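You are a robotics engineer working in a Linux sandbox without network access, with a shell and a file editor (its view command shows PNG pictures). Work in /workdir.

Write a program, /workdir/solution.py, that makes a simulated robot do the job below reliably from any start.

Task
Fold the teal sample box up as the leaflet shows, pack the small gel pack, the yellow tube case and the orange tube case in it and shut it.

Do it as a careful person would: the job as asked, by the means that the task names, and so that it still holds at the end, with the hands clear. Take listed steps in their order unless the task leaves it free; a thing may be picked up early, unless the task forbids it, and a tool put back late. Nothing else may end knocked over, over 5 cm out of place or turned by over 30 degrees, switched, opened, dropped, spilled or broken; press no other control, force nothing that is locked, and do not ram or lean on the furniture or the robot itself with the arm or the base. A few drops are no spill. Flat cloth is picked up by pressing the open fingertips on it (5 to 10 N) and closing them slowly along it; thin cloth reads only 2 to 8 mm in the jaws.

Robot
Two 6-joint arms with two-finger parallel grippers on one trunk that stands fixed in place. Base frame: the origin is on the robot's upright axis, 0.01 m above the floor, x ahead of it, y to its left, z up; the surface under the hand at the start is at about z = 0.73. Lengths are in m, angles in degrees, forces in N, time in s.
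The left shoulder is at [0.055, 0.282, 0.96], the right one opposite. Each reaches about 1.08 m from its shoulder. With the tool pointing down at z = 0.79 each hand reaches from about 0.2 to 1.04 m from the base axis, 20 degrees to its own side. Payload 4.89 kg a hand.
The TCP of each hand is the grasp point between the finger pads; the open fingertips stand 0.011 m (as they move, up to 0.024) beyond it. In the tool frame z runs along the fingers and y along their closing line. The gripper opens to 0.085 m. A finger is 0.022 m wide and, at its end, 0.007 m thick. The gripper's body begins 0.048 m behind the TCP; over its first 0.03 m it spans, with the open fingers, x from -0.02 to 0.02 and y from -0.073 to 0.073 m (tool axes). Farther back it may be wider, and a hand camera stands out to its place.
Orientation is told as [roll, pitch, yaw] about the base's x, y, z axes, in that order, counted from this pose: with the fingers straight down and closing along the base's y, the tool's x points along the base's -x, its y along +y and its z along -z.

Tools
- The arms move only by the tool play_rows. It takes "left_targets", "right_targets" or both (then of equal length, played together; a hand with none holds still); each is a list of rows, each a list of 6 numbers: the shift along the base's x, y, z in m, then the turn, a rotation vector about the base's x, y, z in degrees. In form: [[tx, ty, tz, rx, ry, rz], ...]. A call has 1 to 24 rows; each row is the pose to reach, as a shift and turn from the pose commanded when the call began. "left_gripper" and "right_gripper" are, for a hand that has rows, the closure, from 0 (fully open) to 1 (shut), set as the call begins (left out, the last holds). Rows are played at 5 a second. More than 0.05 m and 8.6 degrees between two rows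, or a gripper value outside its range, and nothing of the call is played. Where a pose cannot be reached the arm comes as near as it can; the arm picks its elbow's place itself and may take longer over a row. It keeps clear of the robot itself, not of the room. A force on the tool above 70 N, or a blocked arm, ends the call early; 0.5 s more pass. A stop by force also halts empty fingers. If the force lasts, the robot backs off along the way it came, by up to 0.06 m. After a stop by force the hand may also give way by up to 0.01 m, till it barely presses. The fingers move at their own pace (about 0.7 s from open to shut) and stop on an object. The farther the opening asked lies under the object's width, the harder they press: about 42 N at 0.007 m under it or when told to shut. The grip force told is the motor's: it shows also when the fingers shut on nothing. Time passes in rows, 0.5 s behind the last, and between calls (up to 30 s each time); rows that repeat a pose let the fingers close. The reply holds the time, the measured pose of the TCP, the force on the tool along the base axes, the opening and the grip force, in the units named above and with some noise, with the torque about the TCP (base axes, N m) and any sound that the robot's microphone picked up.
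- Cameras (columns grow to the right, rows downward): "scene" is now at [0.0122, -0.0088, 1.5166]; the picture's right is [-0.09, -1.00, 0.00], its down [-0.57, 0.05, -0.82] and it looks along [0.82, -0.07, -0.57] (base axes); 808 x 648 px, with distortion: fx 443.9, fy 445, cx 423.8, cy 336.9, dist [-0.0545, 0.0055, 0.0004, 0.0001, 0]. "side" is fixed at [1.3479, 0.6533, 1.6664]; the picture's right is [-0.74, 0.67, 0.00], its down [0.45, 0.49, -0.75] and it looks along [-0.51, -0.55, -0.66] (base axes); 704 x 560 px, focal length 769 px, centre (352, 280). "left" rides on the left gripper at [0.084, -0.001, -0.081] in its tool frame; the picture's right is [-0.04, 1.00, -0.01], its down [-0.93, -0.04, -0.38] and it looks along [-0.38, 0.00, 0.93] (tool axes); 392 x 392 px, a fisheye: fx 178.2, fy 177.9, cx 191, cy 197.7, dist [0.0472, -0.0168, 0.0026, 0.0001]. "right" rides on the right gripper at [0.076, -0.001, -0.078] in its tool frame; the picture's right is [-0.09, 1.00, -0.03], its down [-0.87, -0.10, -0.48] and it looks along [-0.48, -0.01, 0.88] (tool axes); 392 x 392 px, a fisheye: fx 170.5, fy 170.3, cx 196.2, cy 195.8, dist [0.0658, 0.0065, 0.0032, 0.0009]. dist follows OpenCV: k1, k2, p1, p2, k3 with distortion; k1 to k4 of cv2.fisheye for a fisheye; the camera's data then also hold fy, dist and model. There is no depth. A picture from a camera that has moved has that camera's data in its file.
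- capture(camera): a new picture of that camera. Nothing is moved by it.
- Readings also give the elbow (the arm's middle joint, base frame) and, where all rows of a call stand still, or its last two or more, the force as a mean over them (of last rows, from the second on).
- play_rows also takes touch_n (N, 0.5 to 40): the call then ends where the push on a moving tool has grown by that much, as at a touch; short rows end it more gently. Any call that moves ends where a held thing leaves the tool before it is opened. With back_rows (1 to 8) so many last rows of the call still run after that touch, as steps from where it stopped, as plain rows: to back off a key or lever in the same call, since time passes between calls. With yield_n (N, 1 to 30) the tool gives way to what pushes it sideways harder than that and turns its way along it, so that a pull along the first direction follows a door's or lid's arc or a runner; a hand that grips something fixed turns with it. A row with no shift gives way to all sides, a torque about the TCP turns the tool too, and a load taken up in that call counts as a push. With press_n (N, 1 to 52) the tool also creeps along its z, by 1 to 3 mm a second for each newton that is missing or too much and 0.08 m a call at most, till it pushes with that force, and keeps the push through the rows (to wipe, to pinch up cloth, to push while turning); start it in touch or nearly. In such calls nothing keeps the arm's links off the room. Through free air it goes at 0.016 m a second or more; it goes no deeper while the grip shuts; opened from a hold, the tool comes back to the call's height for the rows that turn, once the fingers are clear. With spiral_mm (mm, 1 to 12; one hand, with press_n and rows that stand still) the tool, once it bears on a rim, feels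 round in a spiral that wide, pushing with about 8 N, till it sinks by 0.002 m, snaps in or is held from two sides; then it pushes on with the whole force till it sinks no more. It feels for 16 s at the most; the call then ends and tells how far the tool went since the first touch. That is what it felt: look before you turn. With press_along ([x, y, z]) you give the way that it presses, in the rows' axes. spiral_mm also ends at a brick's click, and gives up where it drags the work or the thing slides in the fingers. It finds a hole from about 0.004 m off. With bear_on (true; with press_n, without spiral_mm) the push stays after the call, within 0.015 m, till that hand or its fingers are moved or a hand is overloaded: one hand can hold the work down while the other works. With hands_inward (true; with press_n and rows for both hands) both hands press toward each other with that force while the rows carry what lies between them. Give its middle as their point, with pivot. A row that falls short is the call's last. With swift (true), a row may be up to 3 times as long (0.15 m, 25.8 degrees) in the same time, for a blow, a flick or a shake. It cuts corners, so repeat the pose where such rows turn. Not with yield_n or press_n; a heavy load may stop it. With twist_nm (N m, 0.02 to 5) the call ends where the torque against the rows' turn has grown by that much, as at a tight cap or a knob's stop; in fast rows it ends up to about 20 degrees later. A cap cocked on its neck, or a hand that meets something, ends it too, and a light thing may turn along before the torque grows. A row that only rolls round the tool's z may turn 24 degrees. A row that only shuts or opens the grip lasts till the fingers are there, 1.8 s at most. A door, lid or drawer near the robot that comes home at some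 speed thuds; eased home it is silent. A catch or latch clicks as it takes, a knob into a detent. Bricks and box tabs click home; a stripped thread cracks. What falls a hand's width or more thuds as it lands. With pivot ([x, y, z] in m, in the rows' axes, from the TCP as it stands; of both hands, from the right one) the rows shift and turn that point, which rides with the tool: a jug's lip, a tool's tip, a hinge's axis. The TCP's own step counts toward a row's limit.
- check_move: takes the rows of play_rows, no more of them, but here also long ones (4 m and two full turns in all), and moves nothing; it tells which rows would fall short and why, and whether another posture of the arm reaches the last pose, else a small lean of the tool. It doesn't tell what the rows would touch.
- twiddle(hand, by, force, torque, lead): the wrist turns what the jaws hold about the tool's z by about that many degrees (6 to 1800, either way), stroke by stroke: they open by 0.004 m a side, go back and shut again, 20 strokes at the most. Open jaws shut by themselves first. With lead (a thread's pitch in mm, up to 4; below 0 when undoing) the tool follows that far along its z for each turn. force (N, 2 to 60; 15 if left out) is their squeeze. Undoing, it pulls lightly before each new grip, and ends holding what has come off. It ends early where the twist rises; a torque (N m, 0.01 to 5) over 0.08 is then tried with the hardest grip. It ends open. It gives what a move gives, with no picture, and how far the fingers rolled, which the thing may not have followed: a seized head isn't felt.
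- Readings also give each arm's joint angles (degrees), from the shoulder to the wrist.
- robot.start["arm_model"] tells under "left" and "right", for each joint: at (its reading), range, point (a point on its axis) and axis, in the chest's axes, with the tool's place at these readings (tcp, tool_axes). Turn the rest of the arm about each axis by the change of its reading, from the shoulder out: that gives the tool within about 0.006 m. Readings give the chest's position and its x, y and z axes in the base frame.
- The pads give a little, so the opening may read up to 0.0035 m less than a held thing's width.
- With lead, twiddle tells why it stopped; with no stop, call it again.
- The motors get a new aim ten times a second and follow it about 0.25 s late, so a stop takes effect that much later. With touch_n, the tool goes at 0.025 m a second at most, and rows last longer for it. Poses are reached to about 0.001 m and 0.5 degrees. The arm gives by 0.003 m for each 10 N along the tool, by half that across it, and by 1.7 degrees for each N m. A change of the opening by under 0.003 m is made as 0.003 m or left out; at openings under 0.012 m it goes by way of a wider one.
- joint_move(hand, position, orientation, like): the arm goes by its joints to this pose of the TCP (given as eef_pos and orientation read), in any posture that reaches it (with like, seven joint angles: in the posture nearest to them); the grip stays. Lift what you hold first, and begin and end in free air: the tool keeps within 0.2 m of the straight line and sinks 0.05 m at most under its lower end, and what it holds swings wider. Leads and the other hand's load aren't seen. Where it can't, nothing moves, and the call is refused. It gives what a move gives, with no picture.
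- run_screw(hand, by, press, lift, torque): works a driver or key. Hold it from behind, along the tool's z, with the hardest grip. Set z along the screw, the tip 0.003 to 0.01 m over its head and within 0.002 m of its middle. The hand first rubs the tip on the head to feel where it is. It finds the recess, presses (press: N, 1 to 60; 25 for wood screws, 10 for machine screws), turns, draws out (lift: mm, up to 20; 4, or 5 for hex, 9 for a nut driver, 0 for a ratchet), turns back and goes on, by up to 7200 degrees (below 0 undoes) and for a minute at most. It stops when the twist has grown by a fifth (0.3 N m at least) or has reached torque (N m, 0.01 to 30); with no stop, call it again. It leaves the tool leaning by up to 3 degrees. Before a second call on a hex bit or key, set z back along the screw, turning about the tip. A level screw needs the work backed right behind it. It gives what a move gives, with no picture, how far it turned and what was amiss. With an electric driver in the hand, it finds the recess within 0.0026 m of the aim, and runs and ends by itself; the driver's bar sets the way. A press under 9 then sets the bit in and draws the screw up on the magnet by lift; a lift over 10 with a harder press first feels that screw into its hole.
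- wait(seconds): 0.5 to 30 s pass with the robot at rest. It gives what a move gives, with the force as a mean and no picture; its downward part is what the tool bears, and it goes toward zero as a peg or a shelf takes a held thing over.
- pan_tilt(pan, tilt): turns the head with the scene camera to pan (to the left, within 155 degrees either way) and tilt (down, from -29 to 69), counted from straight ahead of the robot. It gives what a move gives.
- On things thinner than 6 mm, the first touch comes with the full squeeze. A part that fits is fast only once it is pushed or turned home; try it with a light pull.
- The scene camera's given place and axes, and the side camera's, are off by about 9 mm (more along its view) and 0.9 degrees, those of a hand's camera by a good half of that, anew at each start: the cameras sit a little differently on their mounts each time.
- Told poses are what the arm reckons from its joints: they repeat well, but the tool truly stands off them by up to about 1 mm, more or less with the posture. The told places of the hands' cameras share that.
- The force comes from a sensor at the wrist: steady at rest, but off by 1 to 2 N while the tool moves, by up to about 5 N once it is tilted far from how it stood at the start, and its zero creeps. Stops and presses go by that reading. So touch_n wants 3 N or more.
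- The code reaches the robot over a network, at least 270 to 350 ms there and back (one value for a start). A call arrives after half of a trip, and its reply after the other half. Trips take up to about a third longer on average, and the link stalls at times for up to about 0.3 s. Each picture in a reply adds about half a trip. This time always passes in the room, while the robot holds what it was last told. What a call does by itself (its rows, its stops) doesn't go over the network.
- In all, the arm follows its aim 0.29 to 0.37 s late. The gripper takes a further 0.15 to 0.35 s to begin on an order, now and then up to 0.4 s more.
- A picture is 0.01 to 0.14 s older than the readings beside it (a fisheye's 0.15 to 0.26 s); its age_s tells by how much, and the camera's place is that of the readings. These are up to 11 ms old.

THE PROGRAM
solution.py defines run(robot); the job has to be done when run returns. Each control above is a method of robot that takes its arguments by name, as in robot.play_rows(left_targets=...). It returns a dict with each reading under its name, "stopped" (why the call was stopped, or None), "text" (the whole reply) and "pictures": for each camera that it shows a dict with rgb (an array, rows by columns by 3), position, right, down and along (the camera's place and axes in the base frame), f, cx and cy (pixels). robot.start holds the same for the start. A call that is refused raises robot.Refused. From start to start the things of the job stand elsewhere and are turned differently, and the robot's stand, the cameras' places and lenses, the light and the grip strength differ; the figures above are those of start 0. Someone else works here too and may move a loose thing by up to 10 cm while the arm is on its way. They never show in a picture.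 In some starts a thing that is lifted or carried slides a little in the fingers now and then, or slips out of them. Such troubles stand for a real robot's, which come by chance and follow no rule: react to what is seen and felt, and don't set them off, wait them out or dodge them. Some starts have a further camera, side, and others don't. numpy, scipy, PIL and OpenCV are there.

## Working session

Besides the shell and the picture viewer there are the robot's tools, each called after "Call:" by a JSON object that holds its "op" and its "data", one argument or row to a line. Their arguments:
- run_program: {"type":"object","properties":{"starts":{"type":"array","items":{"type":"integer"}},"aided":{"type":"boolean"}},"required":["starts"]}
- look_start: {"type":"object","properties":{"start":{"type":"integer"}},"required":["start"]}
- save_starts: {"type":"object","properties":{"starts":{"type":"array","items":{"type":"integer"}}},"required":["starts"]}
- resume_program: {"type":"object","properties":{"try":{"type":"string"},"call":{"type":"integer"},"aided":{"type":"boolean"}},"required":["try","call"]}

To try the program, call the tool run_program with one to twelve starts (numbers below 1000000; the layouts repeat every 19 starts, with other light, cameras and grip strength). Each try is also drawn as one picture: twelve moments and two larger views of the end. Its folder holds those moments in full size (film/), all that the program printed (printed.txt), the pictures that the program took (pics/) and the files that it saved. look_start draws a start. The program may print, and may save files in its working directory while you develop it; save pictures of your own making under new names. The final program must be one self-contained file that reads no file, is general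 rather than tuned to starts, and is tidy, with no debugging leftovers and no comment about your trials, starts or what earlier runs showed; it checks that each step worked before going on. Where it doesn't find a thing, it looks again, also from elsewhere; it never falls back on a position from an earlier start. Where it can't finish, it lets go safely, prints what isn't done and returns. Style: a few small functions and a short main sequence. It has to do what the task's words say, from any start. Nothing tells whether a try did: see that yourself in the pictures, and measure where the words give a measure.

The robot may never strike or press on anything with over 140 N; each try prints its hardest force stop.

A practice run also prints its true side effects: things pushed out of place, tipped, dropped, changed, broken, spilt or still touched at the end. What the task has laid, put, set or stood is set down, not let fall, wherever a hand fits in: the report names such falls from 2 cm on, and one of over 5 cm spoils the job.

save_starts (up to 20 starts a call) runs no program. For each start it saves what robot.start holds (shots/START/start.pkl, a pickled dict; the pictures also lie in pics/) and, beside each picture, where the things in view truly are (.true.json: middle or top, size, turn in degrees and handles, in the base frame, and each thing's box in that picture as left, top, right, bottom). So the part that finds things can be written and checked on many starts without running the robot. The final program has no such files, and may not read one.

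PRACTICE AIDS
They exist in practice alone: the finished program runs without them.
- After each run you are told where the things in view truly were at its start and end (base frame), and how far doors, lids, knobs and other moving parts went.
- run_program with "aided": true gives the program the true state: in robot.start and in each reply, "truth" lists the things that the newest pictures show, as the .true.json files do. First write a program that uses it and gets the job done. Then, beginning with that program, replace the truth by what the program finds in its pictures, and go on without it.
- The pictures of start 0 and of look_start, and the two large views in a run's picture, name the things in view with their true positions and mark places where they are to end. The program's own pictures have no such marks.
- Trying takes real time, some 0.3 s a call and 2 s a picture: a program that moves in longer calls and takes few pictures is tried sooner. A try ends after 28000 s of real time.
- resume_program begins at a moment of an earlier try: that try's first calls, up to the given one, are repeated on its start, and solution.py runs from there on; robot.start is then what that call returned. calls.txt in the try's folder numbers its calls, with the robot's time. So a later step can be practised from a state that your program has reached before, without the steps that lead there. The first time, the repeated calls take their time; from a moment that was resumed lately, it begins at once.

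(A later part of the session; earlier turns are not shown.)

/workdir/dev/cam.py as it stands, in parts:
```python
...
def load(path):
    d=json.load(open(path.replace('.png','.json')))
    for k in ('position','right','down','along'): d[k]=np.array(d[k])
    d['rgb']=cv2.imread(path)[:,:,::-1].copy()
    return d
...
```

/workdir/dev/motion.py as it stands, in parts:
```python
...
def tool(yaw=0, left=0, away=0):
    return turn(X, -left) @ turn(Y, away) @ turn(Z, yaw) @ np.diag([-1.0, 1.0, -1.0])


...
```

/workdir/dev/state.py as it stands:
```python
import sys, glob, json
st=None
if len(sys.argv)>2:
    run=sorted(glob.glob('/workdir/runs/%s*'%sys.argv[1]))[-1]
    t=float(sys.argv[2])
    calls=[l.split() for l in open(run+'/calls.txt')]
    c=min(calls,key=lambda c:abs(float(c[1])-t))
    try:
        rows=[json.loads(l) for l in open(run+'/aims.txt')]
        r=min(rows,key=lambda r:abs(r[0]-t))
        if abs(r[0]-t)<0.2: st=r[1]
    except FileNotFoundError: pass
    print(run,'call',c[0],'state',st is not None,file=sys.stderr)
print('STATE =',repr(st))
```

View /workdir/tmp/a.png

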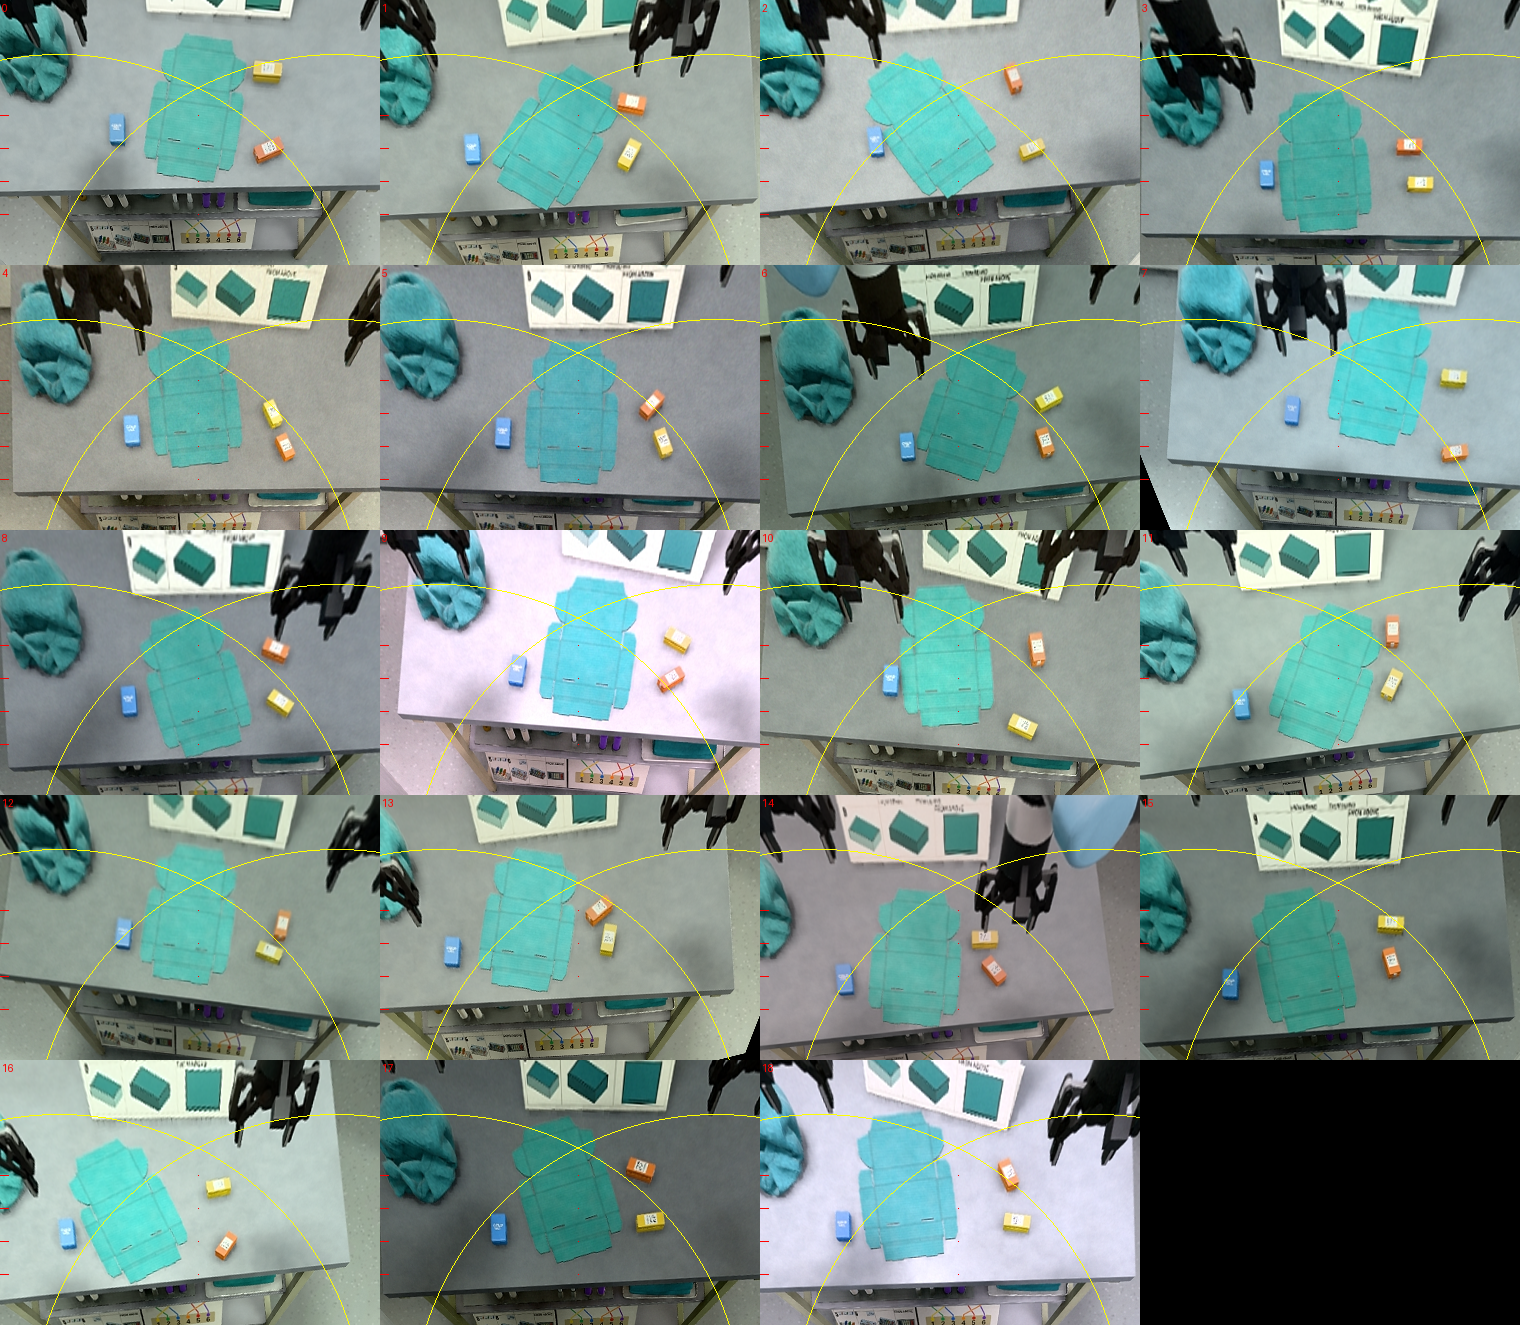

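Call:
{"op": "save_starts", "data": {
  "starts": [19,20,21,22,23,24,25,26,27,28,29,30,31,32,33,34,35,36,37]
}}

```text
shots/19: start.pkl, pics/000_scene.true.json, pics/000_right.true.json, pics/000_left.true.json, pics/000_side.true.json
shots/20: start.pkl, pics/000_scene.true.json, pics/000_right.true.json, pics/000_left.true.json, pics/000_side.true.json
shots/21: start.pkl, pics/000_scene.true.json, pics/000_right.true.json, pics/000_left.true.json, pics/000_side.true.json
shots/22: start.pkl, pics/000_scene.true.json, pics/000_right.true.json, pics/000_left.true.json, pics/000_side.true.json
shots/23: start.pkl, pics/000_scene.true.json, pics/000_right.true.json, pics/000_left.true.json, pics/000_side.true.json
shots/24: start.pkl, pics/000_scene.true.json, pics/000_right.true.json, pics/000_left.true.json, pics/000_side.true.json
shots/25: start.pkl, pics/000_scene.true.json, pics/000_right.true.json, pics/000_left.true.json, pics/000_side.true.json
shots/26: start.pkl, pics/000_scene.true.json, pics/000_right.true.json, pics/000_left.true.json, pics/000_side.true.json
shots/27: start.pkl, pics/000_scene.true.json, pics/000_right.true.json, pics/000_left.true.json, pics/000_side.true.json
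shots/28: start.pkl, pics/000_scene.true.json, pics/000_right.true.json, pics/000_left.true.json, pics/000_side.true.json
shots/29: start.pkl, pics/000_scene.true.json, pics/000_right.true.json, pics/000_left.true.json, pics/000_side.true.json
shots/30: start.pkl, pics/000_scene.true.json, pics/000_right.true.json, pics/000_left.true.json, pics/000_side.true.json
shots/31: start.pkl, pics/000_scene.true.json, pics/000_right.true.json, pics/000_left.true.json, pics/000_side.true.json
shots/32: start.pkl, pics/000_scene.true.json, pics/000_right.true.json, pics/000_left.true.json, pics/000_side.true.json
shots/33: start.pkl, pics/000_scene.true.json, pics/000_right.true.json, pics/000_left.true.json, pics/000_side.true.json
shots/34: start.pkl, pics/000_scene.true.json, pics/000_right.true.json, pics/000_left.true.json, pics/000_side.true.json
shots/35: start.pkl, pics/000_scene.true.json, pics/000_right.true.json, pics/000_left.true.json, pics/000_side.true.json
shots/36: start.pkl, pics/000_scene.true.json, pics/000_right.true.json, pics/000_left.true.json, pics/000_side.true.json
shots/37: start.pkl, pics/000_scene.true.json, pics/000_right.true.json, pics/000_left.true.json, pics/000_side.true.json
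```

```bash
cd /workdir
python3 - <<'E'
import json, numpy as np, pickle, os
for k in list(range(38)):
    t=[v for v in json.load(open('shots/%d/pics/000_scene.true.json'%k)).values() if isinstance(v,list)][0]
    d={x['name']:x for x in t}; b=d['teal sample box']; y=np.radians(b['yaw']+90); c,s=np.cos(y),np.sin(y)
    st=pickle.load(open('shots/%d/start.pkl'%k,'rb'))
    out='%2d %s %4.0f %s side%d '%(k,b['centre'],b['yaw']+90,b['size'][:2],'side' in st['pictures'])
    for n in ('small gel pack','yellow tube case','orange tube case'):
        if n not in d: out+=' -- '; continue
        x=d[n]; p=1000*(np.array(x['centre'])-b['centre'])
        if 'corners' in x:
            q=1000*np.array(x['corners'])[:,:2]; sz=(np.linalg.norm(q[1]-q[0]).round(),np.linalg.norm(q[2]-q[1]).round(),round(1000*(x['top_z']-b['foot_top_z'][0])))
        else: sz=tuple(round(1000*v) for v in x['size'])
        out+='| %4.0f %4.0f %s'%(c*p[0]+s*p[1],-s*p[0]+c*p[1],'x'.join('%d'%v for v in sz))
    others=[n for n in d if not n.startswith('teal sample') and 'tube case' not in n and 'gel pack' not in n and d[n].get('centre',[0,0,0])[2]>.7]
    if k>=19 or k<3: print(out,others)
print(st['arm_model']['right']); print(st.keys()); print({k:(v if k!='rgb' else v.shape) for k,v in st['pictures']['left'].items()})
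E
```

```text
 0 [0.756, 0.013, 0.732]  -10 [0.183, 0.123] side1 |  -55  219 43x80x18|  170 -189 37x80x21|  -51 -229 37x80x21 ['teal lab t-shirt']
 1 [0.701, 0.084, 0.733]  -30 [0.183, 0.123] side1 | -114  191 43x79x18|  101 -217 37x79x19|  235 -149 37x79x19 []
 2 [0.709, 0.044, 0.739]   37 [0.183, 0.123] side1 |   93  160 41x77x18| -194 -197 32x69x20|    5 -274 32x69x20 []
19 [0.756, 0.012, 0.732]  -10 [0.183, 0.123] side1 |  -55  220 43x80x18|  170 -188 37x80x21|  -51 -228 37x80x21 []
20 [0.701, 0.084, 0.733]  -30 [0.183, 0.123] side1 | -114  191 42x79x18|  101 -217 37x79x19|  235 -149 37x79x19 []
21 [0.709, 0.044, 0.739]   37 [0.183, 0.123] side1 |   93  160 41x77x18| -194 -197 32x69x20|    5 -274 32x69x20 []
22 [0.61, 0.046, 0.735]    5 [0.183, 0.123] side1 |   16  169 40x75x18|  -51 -281 34x73x19|   63 -257 34x73x19 []
23 [0.722, 0.016, 0.742]    7 [0.183, 0.123] side1 |  -44  194 44x82x20|  -34 -231 32x69x19| -137 -257 32x69x19 ['teal lab t-shirt']
24 [0.642, 0.024, 0.74]   -3 [0.183, 0.123] side1 |  -25  200 44x81x18|  -37 -269 34x72x21|   71 -232 34x72x21 []
25 [0.667, -0.001, 0.738]  -18 [0.183, 0.123] side1 | -129  151 41x77x18|  139 -210 36x77x20|   13 -240 36x77x20 []
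26 [0.758, -0.122, 0.736]  -12 [0.183, 0.123] side1 | -125  233 73x39x18|   64 -214 34x72x20| -148 -264 34x72x20 []
27 [0.621, 0.009, 0.747]   16 [0.183, 0.123] side1 |   42  200 42x78x19|  -89 -220 34x73x21|   61 -249 34x73x21 ['teal lab t-shirt']
28 [0.724, -0.017, 0.751]   -8 [0.183, 0.123] side1 |  -54  204 80x44x18|   98 -255 34x74x19|  -18 -252 34x74x19 []
29 [0.701, 0.041, 0.746]    5 [0.183, 0.123] side1 |  -22  168 42x78x20| -184 -213 38x81x21|   42 -273 38x81x21 ['teal lab t-shirt']
30 [0.657, 0.036, 0.736]  -21 [0.183, 0.123] side1 | -124  209 79x43x20|   85 -193 36x78x20|  233 -141 36x78x20 ['teal lab t-shirt']
31 [0.749, 0.023, 0.744]   -9 [0.183, 0.123] side1 |  -53  188 43x81x19|  -35 -258 36x76x19|   53 -284 36x76x19 []
32 [0.706, 0.144, 0.75]   -9 [0.183, 0.123] side1 |  -89  211 80x43x18|   18 -245 37x79x21|  100 -205 37x79x21 []
33 [0.639, 0.115, 0.75]   -4 [0.183, 0.123] side1 |  -45  206 45x84x18|  113 -205 36x77x21|   19 -239 36x77x21 []
34 [0.592, 0.093, 0.747]   12 [0.183, 0.123] side1 |   13  223 81x44x18|   93 -275 35x75x20|  -18 -254 35x75x20 []
35 [0.651, 0.208, 0.747]   26 [0.183, 0.123] side1 |   55  191 43x80x20|  -23 -275 33x70x21| -189 -219 33x70x21 ['teal lab t-shirt']
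36 [0.707, 0.027, 0.749]   16 [0.183, 0.123] side1 |  -18  224 44x82x19| -123 -210 37x79x21|   33 -226 37x79x21 ['teal lab t-shirt']
37 [0.693, 0.144, 0.739]    6 [0.183, 0.123] side1 |  -52  192 39x74x19| -102 -304 34x73x20|   36 -295 34x73x20 []
{'at': [13.59, 19.44, 0.0, 80.21, 99.74, 90.03, 13.56], 'range': [[-170.0, 170.0], [-95.0, 112.0], [0.0, 0.0], [2.0, 164.0], [-66.0, 273.0], [-170.0, 170.0], [-175.0, 175.0]], 'point': [[0.06, -0.42, 0.0], [0.0276, -0.2859, 0.0], [0.0276, -0.2859, 0.0], [0.1959, -0.38, 0.4008], [0.5715, -0.2892, 0.335], [0.5417, -0.1657, 0.335], [0.639, -0.1422, 0.2352]], 'axis': [[0.0, 0.0, 1.0], [-0.235, 0.972, 0.0], [0.0, 0.0, 0.0], [-0.235, 0.972, 0.0], [0.235, -0.972, 0.0], [-0.972, -0.235, -0.0015], [0.0016, -0.0002, -1.0]], 'slides': [False, False, False, False, False, False, False], 'tcp': [0.6392, -0.1423, 0.0932], 'tool_axes': [[-1.0, -0.0006, -0.0016], [-0.0006, 1.0, -0.0002], [0.0016, -0.0002, -1.0]]}
dict_keys(['stopped', 'text', 'time_s', 'left_eef_pos', 'left_orientation', 'left_ft_force', 'left_moment', 'left_width', 'left_grasp_force', 'left_joint angles', 'left_elbow', 'right_eef_pos', 'right_orientation', 'right_ft_force', 'right_moment', 'right_width', 'right_grasp_force', 'right_joint angles', 'right_elbow', 'chest position', 'chest axes', 'head pan, tilt', 'pictures', 'arm_model'])
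{'position': array([0.5165, 0.2777, 1.1028]), 'right': array([ 0.0363,  0.999 , -0.024 ]), 'down': array([ 0.8621, -0.0193,  0.5063]), 'along': array([ 0.5053, -0.0391, -0.862 ]), 'f': 190.9, 'cx': 204.2, 'cy': 194.8, 'fy': 190.6, 'dist': array([ 0.0622, -0.019 ,  0.0047, -0.0006]), 'model': 'fisheye', 'age_s': 0.19, 'rgb': (392, 392, 3)}
```

```bash
cd /workdir && ls && cat dev/motion.py && cat dev/devlog.py
```

```text
__pycache__
dev
lg.sh
mk.sh
pics
runs
shots
solution.py
start0
tmp
import numpy as np
import cv2
from scipy.spatial.transform import Rotation

HANDS = {1: "left", -1: "right"}
X, Y, Z = np.eye(3)


def vec(*numbers):
    return np.array(numbers, float)


def turn(axis, degrees):
    return Rotation.from_rotvec(np.radians(degrees) * np.asarray(axis, float)).as_matrix()


def tool(yaw=0, left=0, away=0):
    return turn(X, -left) @ turn(Y, away) @ turn(Z, yaw) @ np.diag([-1.0, 1.0, -1.0])


def tip(opening=0, x=0, y=0):
    return vec(x, y, np.sqrt(57.5 ** 2 - (opening / 2 - 5.5) ** 2) - 33.2)


class Trouble(Exception):
    pass


class Arms:
    def __init__(self, robot):
        self.robot, self.reply = robot, robot.start
        self.aim = {s: self.measured(s) for s in HANDS}
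        self.origin, self.axes = np.zeros(3), np.eye(3)

    def read(self, s, what):
        return np.array(self.reply[f"{HANDS[s]}_{what}"], float)

    def measured(self, s):
        angles = self.read(s, "orientation")
        return 1000 * self.read(s, "eef_pos"), Rotation.from_euler("xyz", angles, degrees=True).as_matrix() @ tool()

    def pose(self, point, R, offset=tip()):
        R = self.axes @ R
        return self.origin + self.axes @ np.asarray(point, float) - R @ offset, R

    def where(self, s, offset=tip()):
        p, R = self.measured(s)
        return (p + R @ offset - self.origin) @ self.axes

    def force(self, s):
        return self.read(s, "ft_force") @ self.axes

    def rows(self, s, poses, step):
        out, (p0, R0) = [], self.aim[s]
        for pose in poses:
            p, R = pose[:2]
            spin = Rotation.from_matrix(R @ R0.T).as_rotvec(degrees=True)
            n = int(max(np.linalg.norm(p - p0) / (pose[2] if len(pose) > 2 else step), np.linalg.norm(spin) / 8.4)) + 1
            out += [(p0 + (p - p0) * k / n, turn(spin, k / n) @ R0) for k in range(1, n + 1)]
            p0, R0 = p, R
        return out

    def move(self, ways, step=45, opening=None, rest=0, **options):
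        ways = {s: self.rows(s, poses, step) for s, poses in ways.items()}
        count = max(map(len, ways.values())) + rest
        ways = {s: way + way[-1:] * (count - len(way)) for s, way in ways.items()}
        for first in range(0, count, 24):
            call = dict(options)
            for s, way in ways.items():
                p0, R0 = self.aim[s]
                call[HANDS[s] + "_targets"] = [
                    np.r_[(p - p0) / 1000, Rotation.from_matrix(R @ R0.T).as_rotvec(degrees=True)].tolist()
                    for p, R in way[first:first + 24]]
                if opening is not None and first == 0:
                    call[HANDS[s] + "_gripper"] = float(1 - opening / 85)
            self.reply = self.robot.play_rows(**call)
            short = "out of reach" in self.reply["text"]
            for s, way in ways.items():
                astray = short or self.reply["stopped"] or "press_n" in options
                self.aim[s] = self.measured(s) if astray else way[first:first + 24][-1]
            if short:
                raise Trouble(" ".join(l for l in self.reply["text"].splitlines() if "reach" in l))
            if self.reply["stopped"]:
                return True
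        return False


LOG = open('log.txt', 'w')
def log(*a):
    print(*a, file=LOG, flush=True)
SHORT = {'left side':'LS','right side':'RS','left front ear':'LFE','right front ear':'RFE','left back ear':'LBE','right back ear':'RBE','front wall':'FW','wall top':'WT','inner wall':'IW','back wall':'BW','lid':'LID','left lid wing':'LW','right lid wing':'RW','lid flap':'FL'}
BASEPTS = {('', 'centre'):(0,0),(' left side','pivot'):(0,91.5),(' right side','pivot'):(0,-91.5),(' front wall','pivot'):(-61.5,0),(' back wall','pivot'):(61.5,0)}
LIDPTS = {(' lid','centre'):(163.4,0),(' lid','pivot'):(106.5,0),(' lid flap','pivot'):(220,0),(' left lid wing','pivot'):(163.4,87),(' right lid wing','pivot'):(163.4,-87)}
KNOWN = ('time_s','left_','right_','chest','head pan','left joints','right joints')
def things(A):
    return {t['name']: t for t in A.reply.get('truth', [])}
def true_frame(A, pts=BASEPTS):
    th = things(A)
    if A.reply.get('dry'): return A.origin, A.axes
    ks = [k for k in pts if 'teal sample box' + k[0] in th]
    a = np.array([[*pts[k], 1.5] for k in ks]); b = 1000 * np.array([th['teal sample box' + k[0]][k[1]] for k in ks])
    P, Q = a - a.mean(0), b - b.mean(0)
    yaw = np.degrees(np.arctan2((P[:,0]*Q[:,1]-P[:,1]*Q[:,0]).sum(), (P[:,:2]*Q[:,:2]).sum())) if len(ks) > 1 else th['teal sample box']['yaw'] + 90
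    return b.mean(0) - turn(Z, yaw) @ a.mean(0), turn(Z, yaw)
def fmt(v, d=1):
    return '(' + ' '.join('%.*f' % (d, x) for x in v) + ')'
PREV = {}
def show(A, note='', hands=(1, -1)):
    th = things(A); r = A.reply
    b = th.get('teal sample box')
    bs = '' if not b else 'box%s y%.0f t%.0f' % (fmt((1000 * np.array(b['centre']) - A.origin) @ A.axes, 0), b['yaw'] + 90 - np.degrees(np.arctan2(A.axes[1,0], A.axes[0,0])), b['tilt'])
    now = {v: round(th['teal sample box ' + k]['now']) for k, v in SHORT.items() if 'teal sample box ' + k in th}
    ch = ' '.join('%s%d' % kv for kv in now.items() if PREV.get(kv[0], 0) != kv[1]); PREV.update(now)
    log('%5.1f %-9s' % (r['time_s'], note), *['%s%s F%s%s' % (HANDS[s][0].upper(), fmt(A.where(s, tip(1000 * A.read(s, 'width')))), fmt(A.force(s)), ' w%.1f g%.0f' % (1000 * A.read(s, 'width'), A.read(s, 'grasp_force')) if A.read(s, 'width') > 0.0005 else '') for s in hands], bs, ch,
        *[l[:110].replace('the force on the tool changed by as much as was asked; the commanded pose now lies', 'touch') for l in r['text'].splitlines() if not l.startswith(KNOWN)])
def snap(A, *cams):
    for c in cams:
        r = A.robot.capture(camera=c)
    A.reply = dict(A.reply, truth=r.get('truth', []))
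def release(A, s):
    p, R = A.aim[s]
    A.move({s: [(2 * p - loaded(s, (p, R), 35)[0], R, 9), (p + 40 * Z, R)]}, rest=2)
    A.aim[s] = A.measured(s)
import json
AIMS = open('aims.txt', 'w')
_move = Arms.move
def _logged(A, *a, **k):
    try:
        return _move(A, *a, **k)
    finally:
        print(json.dumps([A.reply['time_s'], [x.tolist() for s in HANDS for x in A.aim[s][:2]] + [A.origin.tolist(), A.axes.tolist()]]), file=AIMS, flush=True)
Arms.move = _logged
def resume(robot):
    A = Arms(robot)
    if STATE:
        v = [np.array(x) for x in STATE]
        A.aim, A.origin, A.axes = {1: (v[0], v[1]), -1: (v[2], v[3])}, v[4], v[5]
    else:
        snap(A, 'scene')
        A.origin, A.axes = true_frame(A)
    return A
```

```bash
cd /workdir && cat dev/steps.py && cat mk.sh lg.sh && cat dev/run.py
```

```text
def stance(s, lean=0, away=0):
    return tool(-90 * s, lean * s, away)

def hold_pose(A, s, u, v, z, away=0):
    return A.pose((u, v, z), turn(Y, away) @ stance(s, 24), tip(x=11, y=7.5 * s * np.sign(away)))

def press(A, s, newtons):
    A.move({s: [A.aim[s]]}, rest=3, press_n=newtons, press_along=[0, 0, -1], bear_on=True)

def loaded(s, pose, newtons):
    p, R = pose
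    out = (p - vec(60, 420 * s, 0)) * (1, 1, 0)
    return p - newtons * (0.11 * out / np.linalg.norm(out) + 0.47 * Z), R

def hold(A, s, u, v, newtons=35, other=None, away=0):
    down = hold_pose(A, s, u, v, 3, away)
    A.move({s: [hold_pose(A, s, u, v, 60, away), (*hold_pose(A, s, u, v, 12, away), 25), (*down, 5), (*loaded(s, down, newtons), 7)], **({-s: other} if other else {})})
    show(A, 'hold')

def rise(A, s, z):
    p, R = A.aim[s]
    return vec(p[0], p[1], A.origin[2] + z + 24), R, 25

def drag(A, origin, axes):
    A.move({s: [hold_pose(A, s, 20, 122 * s, 40), (*hold_pose(A, s, 20, 122 * s, 8), 20), (*hold_pose(A, s, 20, 122 * s, -1), 4)] for s in HANDS}, opening=0)
    show(A, 'press')
    A.origin, A.axes = origin, axes
    A.move({s: [hold_pose(A, s, 20, 122 * s, -1)] for s in HANDS}, step=12)
    show(A, 'dragged')
    A.move({s: [rise(A, s, 30)] for s in HANDS})

def cs(a):
    return np.cos(np.radians(a)), np.sin(np.radians(a))

def fold_side(A, s):
    R, corner = stance(s), tip(x=-11)
    at = lambda out, z: A.pose((0, s * (91.5 + out), z), R, corner)
    arc = lambda a, r: at(r * cs(a)[0], 0.2 + r * cs(a)[1])
    def push(a):
        c, n = cs(a)
        return at(45 * c + 1.5 * n, 45 * n - 10) if a < 90 else at(35 * c + 1.5 * n, 1.5 + 35 * n - 1.5 * c)
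    A.move({s: [at(51, 60), (*at(51, 8), 25), (*at(51, -2), 5), (*at(39, -2), 4)]})
    show(A, 'edge', [s])
    A.move({s: [arc(a, 39) for a in (2, 8, 16, 26, 36, 47, 58)]})
    show(A, '58', [s])
    A.move({s: [at(38, 30), at(50, 22), at(50, 8)]})
    show(A, 'off', [s])
    A.move({s: [push(a) for a in (25, 40, 55, 70, 90, 110, 130, 145, 158)]}, rest=15)
    A.reply = A.robot.wait(seconds=4)
    show(A, 'over', [s])
    A.move({s: [push(120), push(95), at(30, 35)]})
    show(A, 'free', [s])

def fold_ear(A, s, e, end=165):
    R = stance(s)
    r = 38 if e < 0 else 34
    def at(a):
        c, n = cs(a)
        z = np.interp(a, (40, 100, 130, 170), (8, 24, 24, 12))
        off = 1.5 + 11 * abs(c) + 9 * abs(n)
        return A.pose((e * (58 + r * c + off * n), s * (95 - r * n + off * c), z), R)
    out = lambda z: A.pose((e * (58 + r), s * 135, z), R)
    A.move({s: [out(40), out(8)] + [at(a) for a in (-10, 10, 30, 50, 70, 90)]})
    show(A, 'ear90', [s])
    A.move({s: [at(a) for a in np.linspace(90, end, 5)[1:]]}, rest=3)
    show(A, 'earover', [s])
    A.move({s: [A.pose((e * 25, s * 58, 25), R), A.pose((e * 25, s * 62, 65), R), A.pose((0, s * 135, 60), R)]}, step=35)
    show(A, 'free', [s])

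def chain(a, b, r):
    """Point on the inner wall's outer face, r from its crease, with the front wall at a and the roll at b."""
    d = lambda t: vec(-cs(t)[0], 0, cs(t)[1])
    return vec(-61.5, 0, 1.5) + 45 * d(a) + 7 * d(a + b / 2) + r * d(a + b) + 1.5 * d(a + b - 90)

def lift_front(A, s):
    R, corner = tool(), tip(x=-11)
    at = lambda out, z: A.pose((-61.5 - out, s * 12, z), R, corner)
    arc = lambda a, r: at(r * cs(a)[0], 0.2 + r * cs(a)[1])
    A.move({s: [at(104, 60), (*at(104, 8), 25), (*at(104, -2), 5), (*at(89, -2), 4)]})
    show(A, 'edge', [s])
    A.move({s: [arc(a, 89) for a in (1, 4, 8, 13, 19, 26, 34, 42, 50, 58)]})
    show(A, '58', [s])
    A.move({s: [at(70, 74), at(100, 60)]})
    show(A, 'off', [s])

def finger(A, s, u, v, z, away, face, lean=10):
    """Pose of the shut fingers with the edge of their end that faces +u (face 1) or -u (face -1) at this place."""
    return A.pose((u, s * v, z), turn(Y, away) @ stance(s, lean), tip(y=s * face * 7.5))

def side_pose(A, s, v, z):
    return A.pose((15, s * v, z), tool(-179 * s))

def grip_side(A, s):
    R = tool(180)
    A.move({s: [side_pose(A, s, 60, 80), A.pose((15, s * 97, 65), R), (*A.pose((15, s * 97, 8), R), 25)]}, opening=40)
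    A.move({s: [(*A.pose((15, s * 91.5, 6), R), 3)]}, opening=0, rest=3)
    show(A, 'gripped', [s])

def roll(A, s):
    at = lambda p: finger(A, s, p[0], 0, p[2], -8, 1)
    A.move({s: [at((-165, 0, 60)), (*at((-165, 0, 9)), 20)]})
    A.move({s: [at(chain(a, min(20, 2 * (a - 15)), 44) - 19 * Z) for a in (17, 25, 35, 45, 55, 65, 75, 85)]})
    show(A, 'up')
    A.move({s: [at(chain(a, 10, 44) - 19 * Z) for a in (70, 55, 42)]})
    show(A, 'rest', [s])
    release(A, -s)
    grip_side(A, -s)
    A.move({s: [at(chain(a, 15, 44) - 19 * Z) for a in (55, 70, 85)]})
    show(A, 'up')
    for b in (35, 55, 75, 90):
        A.move({s: [at(chain(90, b, 26))]})
        show(A, 'b%d' % b, [s])
    for b, r, away in ((0, 22, 0), (15, 24, 5), (30, 26, 10), (45, 28, 15), (60, 30, 15), (75, 32, 15), (85, 33, 15), (92, 33, 15), (100, 33, 15)):
        c, n = cs(b)
        A.move({s: [finger(A, s, -54.5 + r * c + 1.5 * n, 0, 46.5 - r * n + 1.5 * c, away, -1)]})
        show(A, 'iw%d' % b, [s])
        if np.linalg.norm(A.force(s)) > 25: return

def pinch_front(A, s):
    R = stance(s, 12)
    A.move({s: [A.aim[s]]}, opening=25, rest=1)
    A.move({s: [A.pose((15, s * 91.5, 70), tool(180)), A.pose((-38, s * 50, 70), R)]})
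    A.move({s: [A.aim[s], A.aim[s], (*A.pose((-38, s * 45, 6), R), 25)]}, opening=62)
    show(A, 'down')
    for w in (44, 30, 22, 15, 8, 0, 30):
        A.move({s: [A.pose((-63 + max(w, 10) / 2, s * 45, 10), R)]}, opening=w, rest=3)
        show(A, 'w%d' % w, [s])
        if w == 30: A.move({-s: [finger(A, -s, -10, 10, 50, 15, -1)]})

def let_go(A, s, z=70):
    p, R = A.measured(s)
    A.move({s: [(p, A.aim[s][1], 9), (vec(p[0], p[1], A.origin[2] + z + 24), A.aim[s][1], 30)]})

def carry_tray(A, s, origin, axes):
    at = lambda z: A.pose((-58, 0, z), stance(s, 22, 0))
    A.move({s: [at(75)]}, opening=36, rest=2)
    A.move({s: [(*at(14), 25)]})
    A.move({s: [at(14)]}, opening=6, rest=3)
    show(A, 'pinched', [s])
    A.origin, A.axes = origin, axes
    A.move({s: [at(14.5)]}, step=15)
    show(A, 'carried', [s])

def edge_tool(A, s, hinge, out, lean=0):
    """Poses of the shut fingers in the plane of a fold: distance out from the hinge, and height."""
    yaw = np.degrees(np.arctan2(out[1], out[0]))
    R = turn(out, -lean * s) @ tool(yaw if out[0] > 0 else yaw - 180 * np.sign(yaw))
    corner = tip(x=11 if out[0] > 0 else -11, y=7.5 * s * np.sign(lean))
    return lambda d, z: A.pose(vec(*hinge, z) + d * out, R, corner)

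def edge_lift(A, s, at, r, top=58, preload=6):
    A.move({s: [at(r + 8, 60), (*at(r + 8, 8), 25), (*at(r + 8, -2), 5), (*at(r - preload, -2), 4)]})
    show(A, 'edge', [s])
    heights = [z for z in (1.5, 6, 12, 20, 30, 45, 60, 80, 100, 120, 140) if z < (r - preload) * cs(top)[1] - 2]
    angles = list(np.degrees(np.arcsin(np.array(heights) / (r - preload)))) + [top]
    A.move({s: [at((r - preload) * cs(a)[0], 0.2 + (r - preload) * cs(a)[1]) for a in angles]})
    show(A, 'lifted', [s])

def lift_back(A, s):
    at = lambda u, v, z: A.pose((61.5 + u, s * v, z), stance(s), tip(x=-11))
    A.move({s: [at(36, 102, 65), (*at(36, 102, 8), 25), (*at(36, 100, -2), 5), (*at(36, 85.5, -2), 4)]})
    show(A, 'edge')
    A.move({s: [at(36 * cs(a)[0], 85.5, 0.2 + 36 * cs(a)[1]) for a in (2, 8, 16, 26, 36, 47, 55)]})
    show(A, 'lifted')
    A.move({s: [at(21, 102, 30), at(15, 135, 40)]})
    show(A, 'off')

def raise_back(A, s):
    at = lambda a, down=22: finger(A, s, 61.5 + 194 * cs(a)[0], 10, 194 * cs(a)[1] - down, 0, -1, 22)
    A.move({s: [finger(A, s, 100, 160, 60, 0, -1, 22), finger(A, s, 265, 140, 60, 0, -1, 22), finger(A, s, 265, 10, 25, 0, -1, 22)]})
    show(A, 'behind', [s])
    A.move({s: [at(a) for a in (15, 25, 35, 45, 55, 65, 75, 85, 95, 102)]})
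    show(A, 'up')
    A.move({s: [at(a) for a in (85, 70, 55, 40)] + [at(40, -60)]})
    show(A, 'rest', [s])

def rock(A, s):
    at = lambda a: hold_pose(A, s, 61.5 + 100 * cs(a)[0] - 3 * cs(a)[1], 5 * s, 100 * cs(a)[1] + 3 * cs(a)[0], 1e-6)
    p, R = at(80)
    A.move({s: [(p + 100 * Z, R), at(80)] + [at(a) for a in (65, 55, 45, 35, 25, 15, 8, 3, 0)] + [(*loaded(s, at(0), 35), 7)]})
    show(A, 'rocked', [s])

def crease(A, s, hinge, out, r, lean=0, end=185):
    at = edge_tool(A, s, hinge, out, lean)
    edge_lift(A, s, at, r)
    def push(a):
        c, n = cs(a)
        return at(r * c + 1.5 * n, r * n - 9) if a < 90 else at((r - 9) * c + 1.5 * n, 1.5 + (r - 9) * n - 1.5 * c)
    A.move({s: [at(r - 6, 0.7 * r), at(r + 5, 18), at(r + 5, 5)] + [push(a) for a in np.linspace(25, end, 10)]}, rest=2)
    show(A, 'over', [s])
    A.move({s: [push(a) for a in np.linspace(end, 0.5 * end, 5)[1:]] + [at(35, 30), at(35, 70)]})
    show(A, 'free', [s])

def tilt_tray(A, s):
    hold(A, -s, 88, -14 * s, 35)
    at = lambda d, z: A.pose((61.5 - d, s * 3, z), tool(), tip(x=-11))
    edge_lift(A, s, at, 124.5, 45)
    A.move({s: [at(121 * cs(a)[0] + d, 121 * cs(a)[1]) for a, d in ((35, 2), (25, 6), (25, 20))]})
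    show(A, 'back')

def relook(A, pts):
    snap(A, 'side', 'scene')
    o, ax = true_frame(A, pts)
    log('shift', (o - A.origin) @ A.axes, np.degrees(np.arctan2(*(A.axes.T @ ax)[[1, 0], 0])))
    A.origin, A.axes = vec(o[0], o[1], A.origin[2]), ax

def unrock(A, s, v):
    at = lambda a: hold_pose(A, s, 61.5 + 104 * cs(a)[0] - 3 * cs(a)[1], v, 104 * cs(a)[1] + 3 * cs(a)[0])
    p, R = at(60)
    A.move({s: [(*at(0), 9)] + [at(a) for a in (8, 16, 26, 36, 48, 60)] + [(p + vec(-25, 0, 70), R)]})
    show(A, 'unrocked', [s])

def lid_point(b, r, flap=0, down=0):
    """Point on the outer face: the lid leans b from upright; r along the lid, then down along the flap."""
    d = lambda t: vec(-cs(t)[1], 0, cs(t)[0])
    return vec(61.5, 0, 46.5) + r * d(b) + down * d(b + flap) + 1.5 * d(b + flap - 90)

def shut_lid(A, s):
    guard = lambda u, z: A.pose((u, 0, z), tool(away=-38), tip(x=11))
    A.move({-s: [guard(-59, 90), (*guard(-59, 56), 20), (*guard(-59, 48), 4), (*loaded(-s, guard(-59, 48), 22), 5)],
            s: [finger(A, s, 215, 150, 130, 0, -1, 10), finger(A, s, 215, 0, 130, 0, -1, 10), finger(A, s, 215, 0, 60, 0, -1, 10)]})
    show(A, 'guard')
    at = lambda b: finger(A, s, *lid_point(b, 80), np.interp(b, (0, 50, 78, 90), (0, 22, 22, 0)), -1, 0)
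    A.move({s: [finger(A, s, 61.5 + 160 * cs(a)[0], 0, 160 * cs(a)[1] - 30, 0, -1, 10) for a in (35, 45, 55, 65, 75, 85, 90)] + [at(b) for b in (10, 20, 30, 40, 50)]})
    show(A, 'lid50')
    A.move({-s: [(*guard(-59, 52), 5), guard(-105, 75)]})
    show(A, 'left')
    nose = lambda b, f, r: A.pose(lid_point(b, 113.5, f, r), tool(away=-15), tip(x=-11))
    A.move({s: [at(56), at(63)], -s: [A.pose((-90, 0, 115), tool(away=-15), tip(x=-11)), nose(63, 35, 28)]})
    show(A, 'lid63')
    for fs in ((50, 65, 80), (90, 100, 108)):
        A.move({-s: [nose(63, f, 28) for f in fs]})
        show(A, 'in')
    for b, r in ((69, 27), (75, 21)):
        A.move({s: [at(b)], -s: [nose(b, 108, r)]})
        show(A, 'lid%d' % b)
    A.move({-s: [guard(-110, 60)]})
    show(A, 'left')
    for bs in ((82, 90, 94), (88,), (80,)):
        A.move({s: [at(b) for b in bs]}, rest=2)
        show(A, 'lid%d' % bs[-1], [s])
#!/bin/bash
cd /workdir; (cat dev/motion.py; python3 dev/state.py "$@"; cat dev/devlog.py dev/steps.py dev/run.py) > solution.py; python3 -m py_compile solution.py; date
#!/bin/bash
cd /workdir; date; for d in $(ls -d runs/* | tail -${1:-1}); do echo $d; cat $d/log.txt; done

def run(robot):
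    A = resume(robot)
    A.move({1: [A.pose((265, 130, 70), tool(0, 18))]})
    crease(A, 1, (220, 32), X, 36, 20, 112)
    A.move({1: [A.pose((240, 110, 70), tool(0, 18)), hold_pose(A, 1, 165, 90, 70)]})
    hold(A, 1, 165, 32)
    let_go(A, -1)
    relook(A, LIDPTS)
    crease(A, -1, (180, -87), -Y, 35)
    A.move({-1: [finger(A, -1, 200, 190, 130, 0, -1, 10)]})
    unrock(A, 1, 32)
    relook(A, BASEPTS)
    shut_lid(A, -1)
    for k in range(3):
        A.reply = A.robot.wait(seconds=4)
        snap(A, 'side')
        b = things(A)
        log([(n[16:], t['now']) for n, t in b.items() if 'now' in t])
    snap(A, 'left', 'side', 'scene')
    show(A)
```

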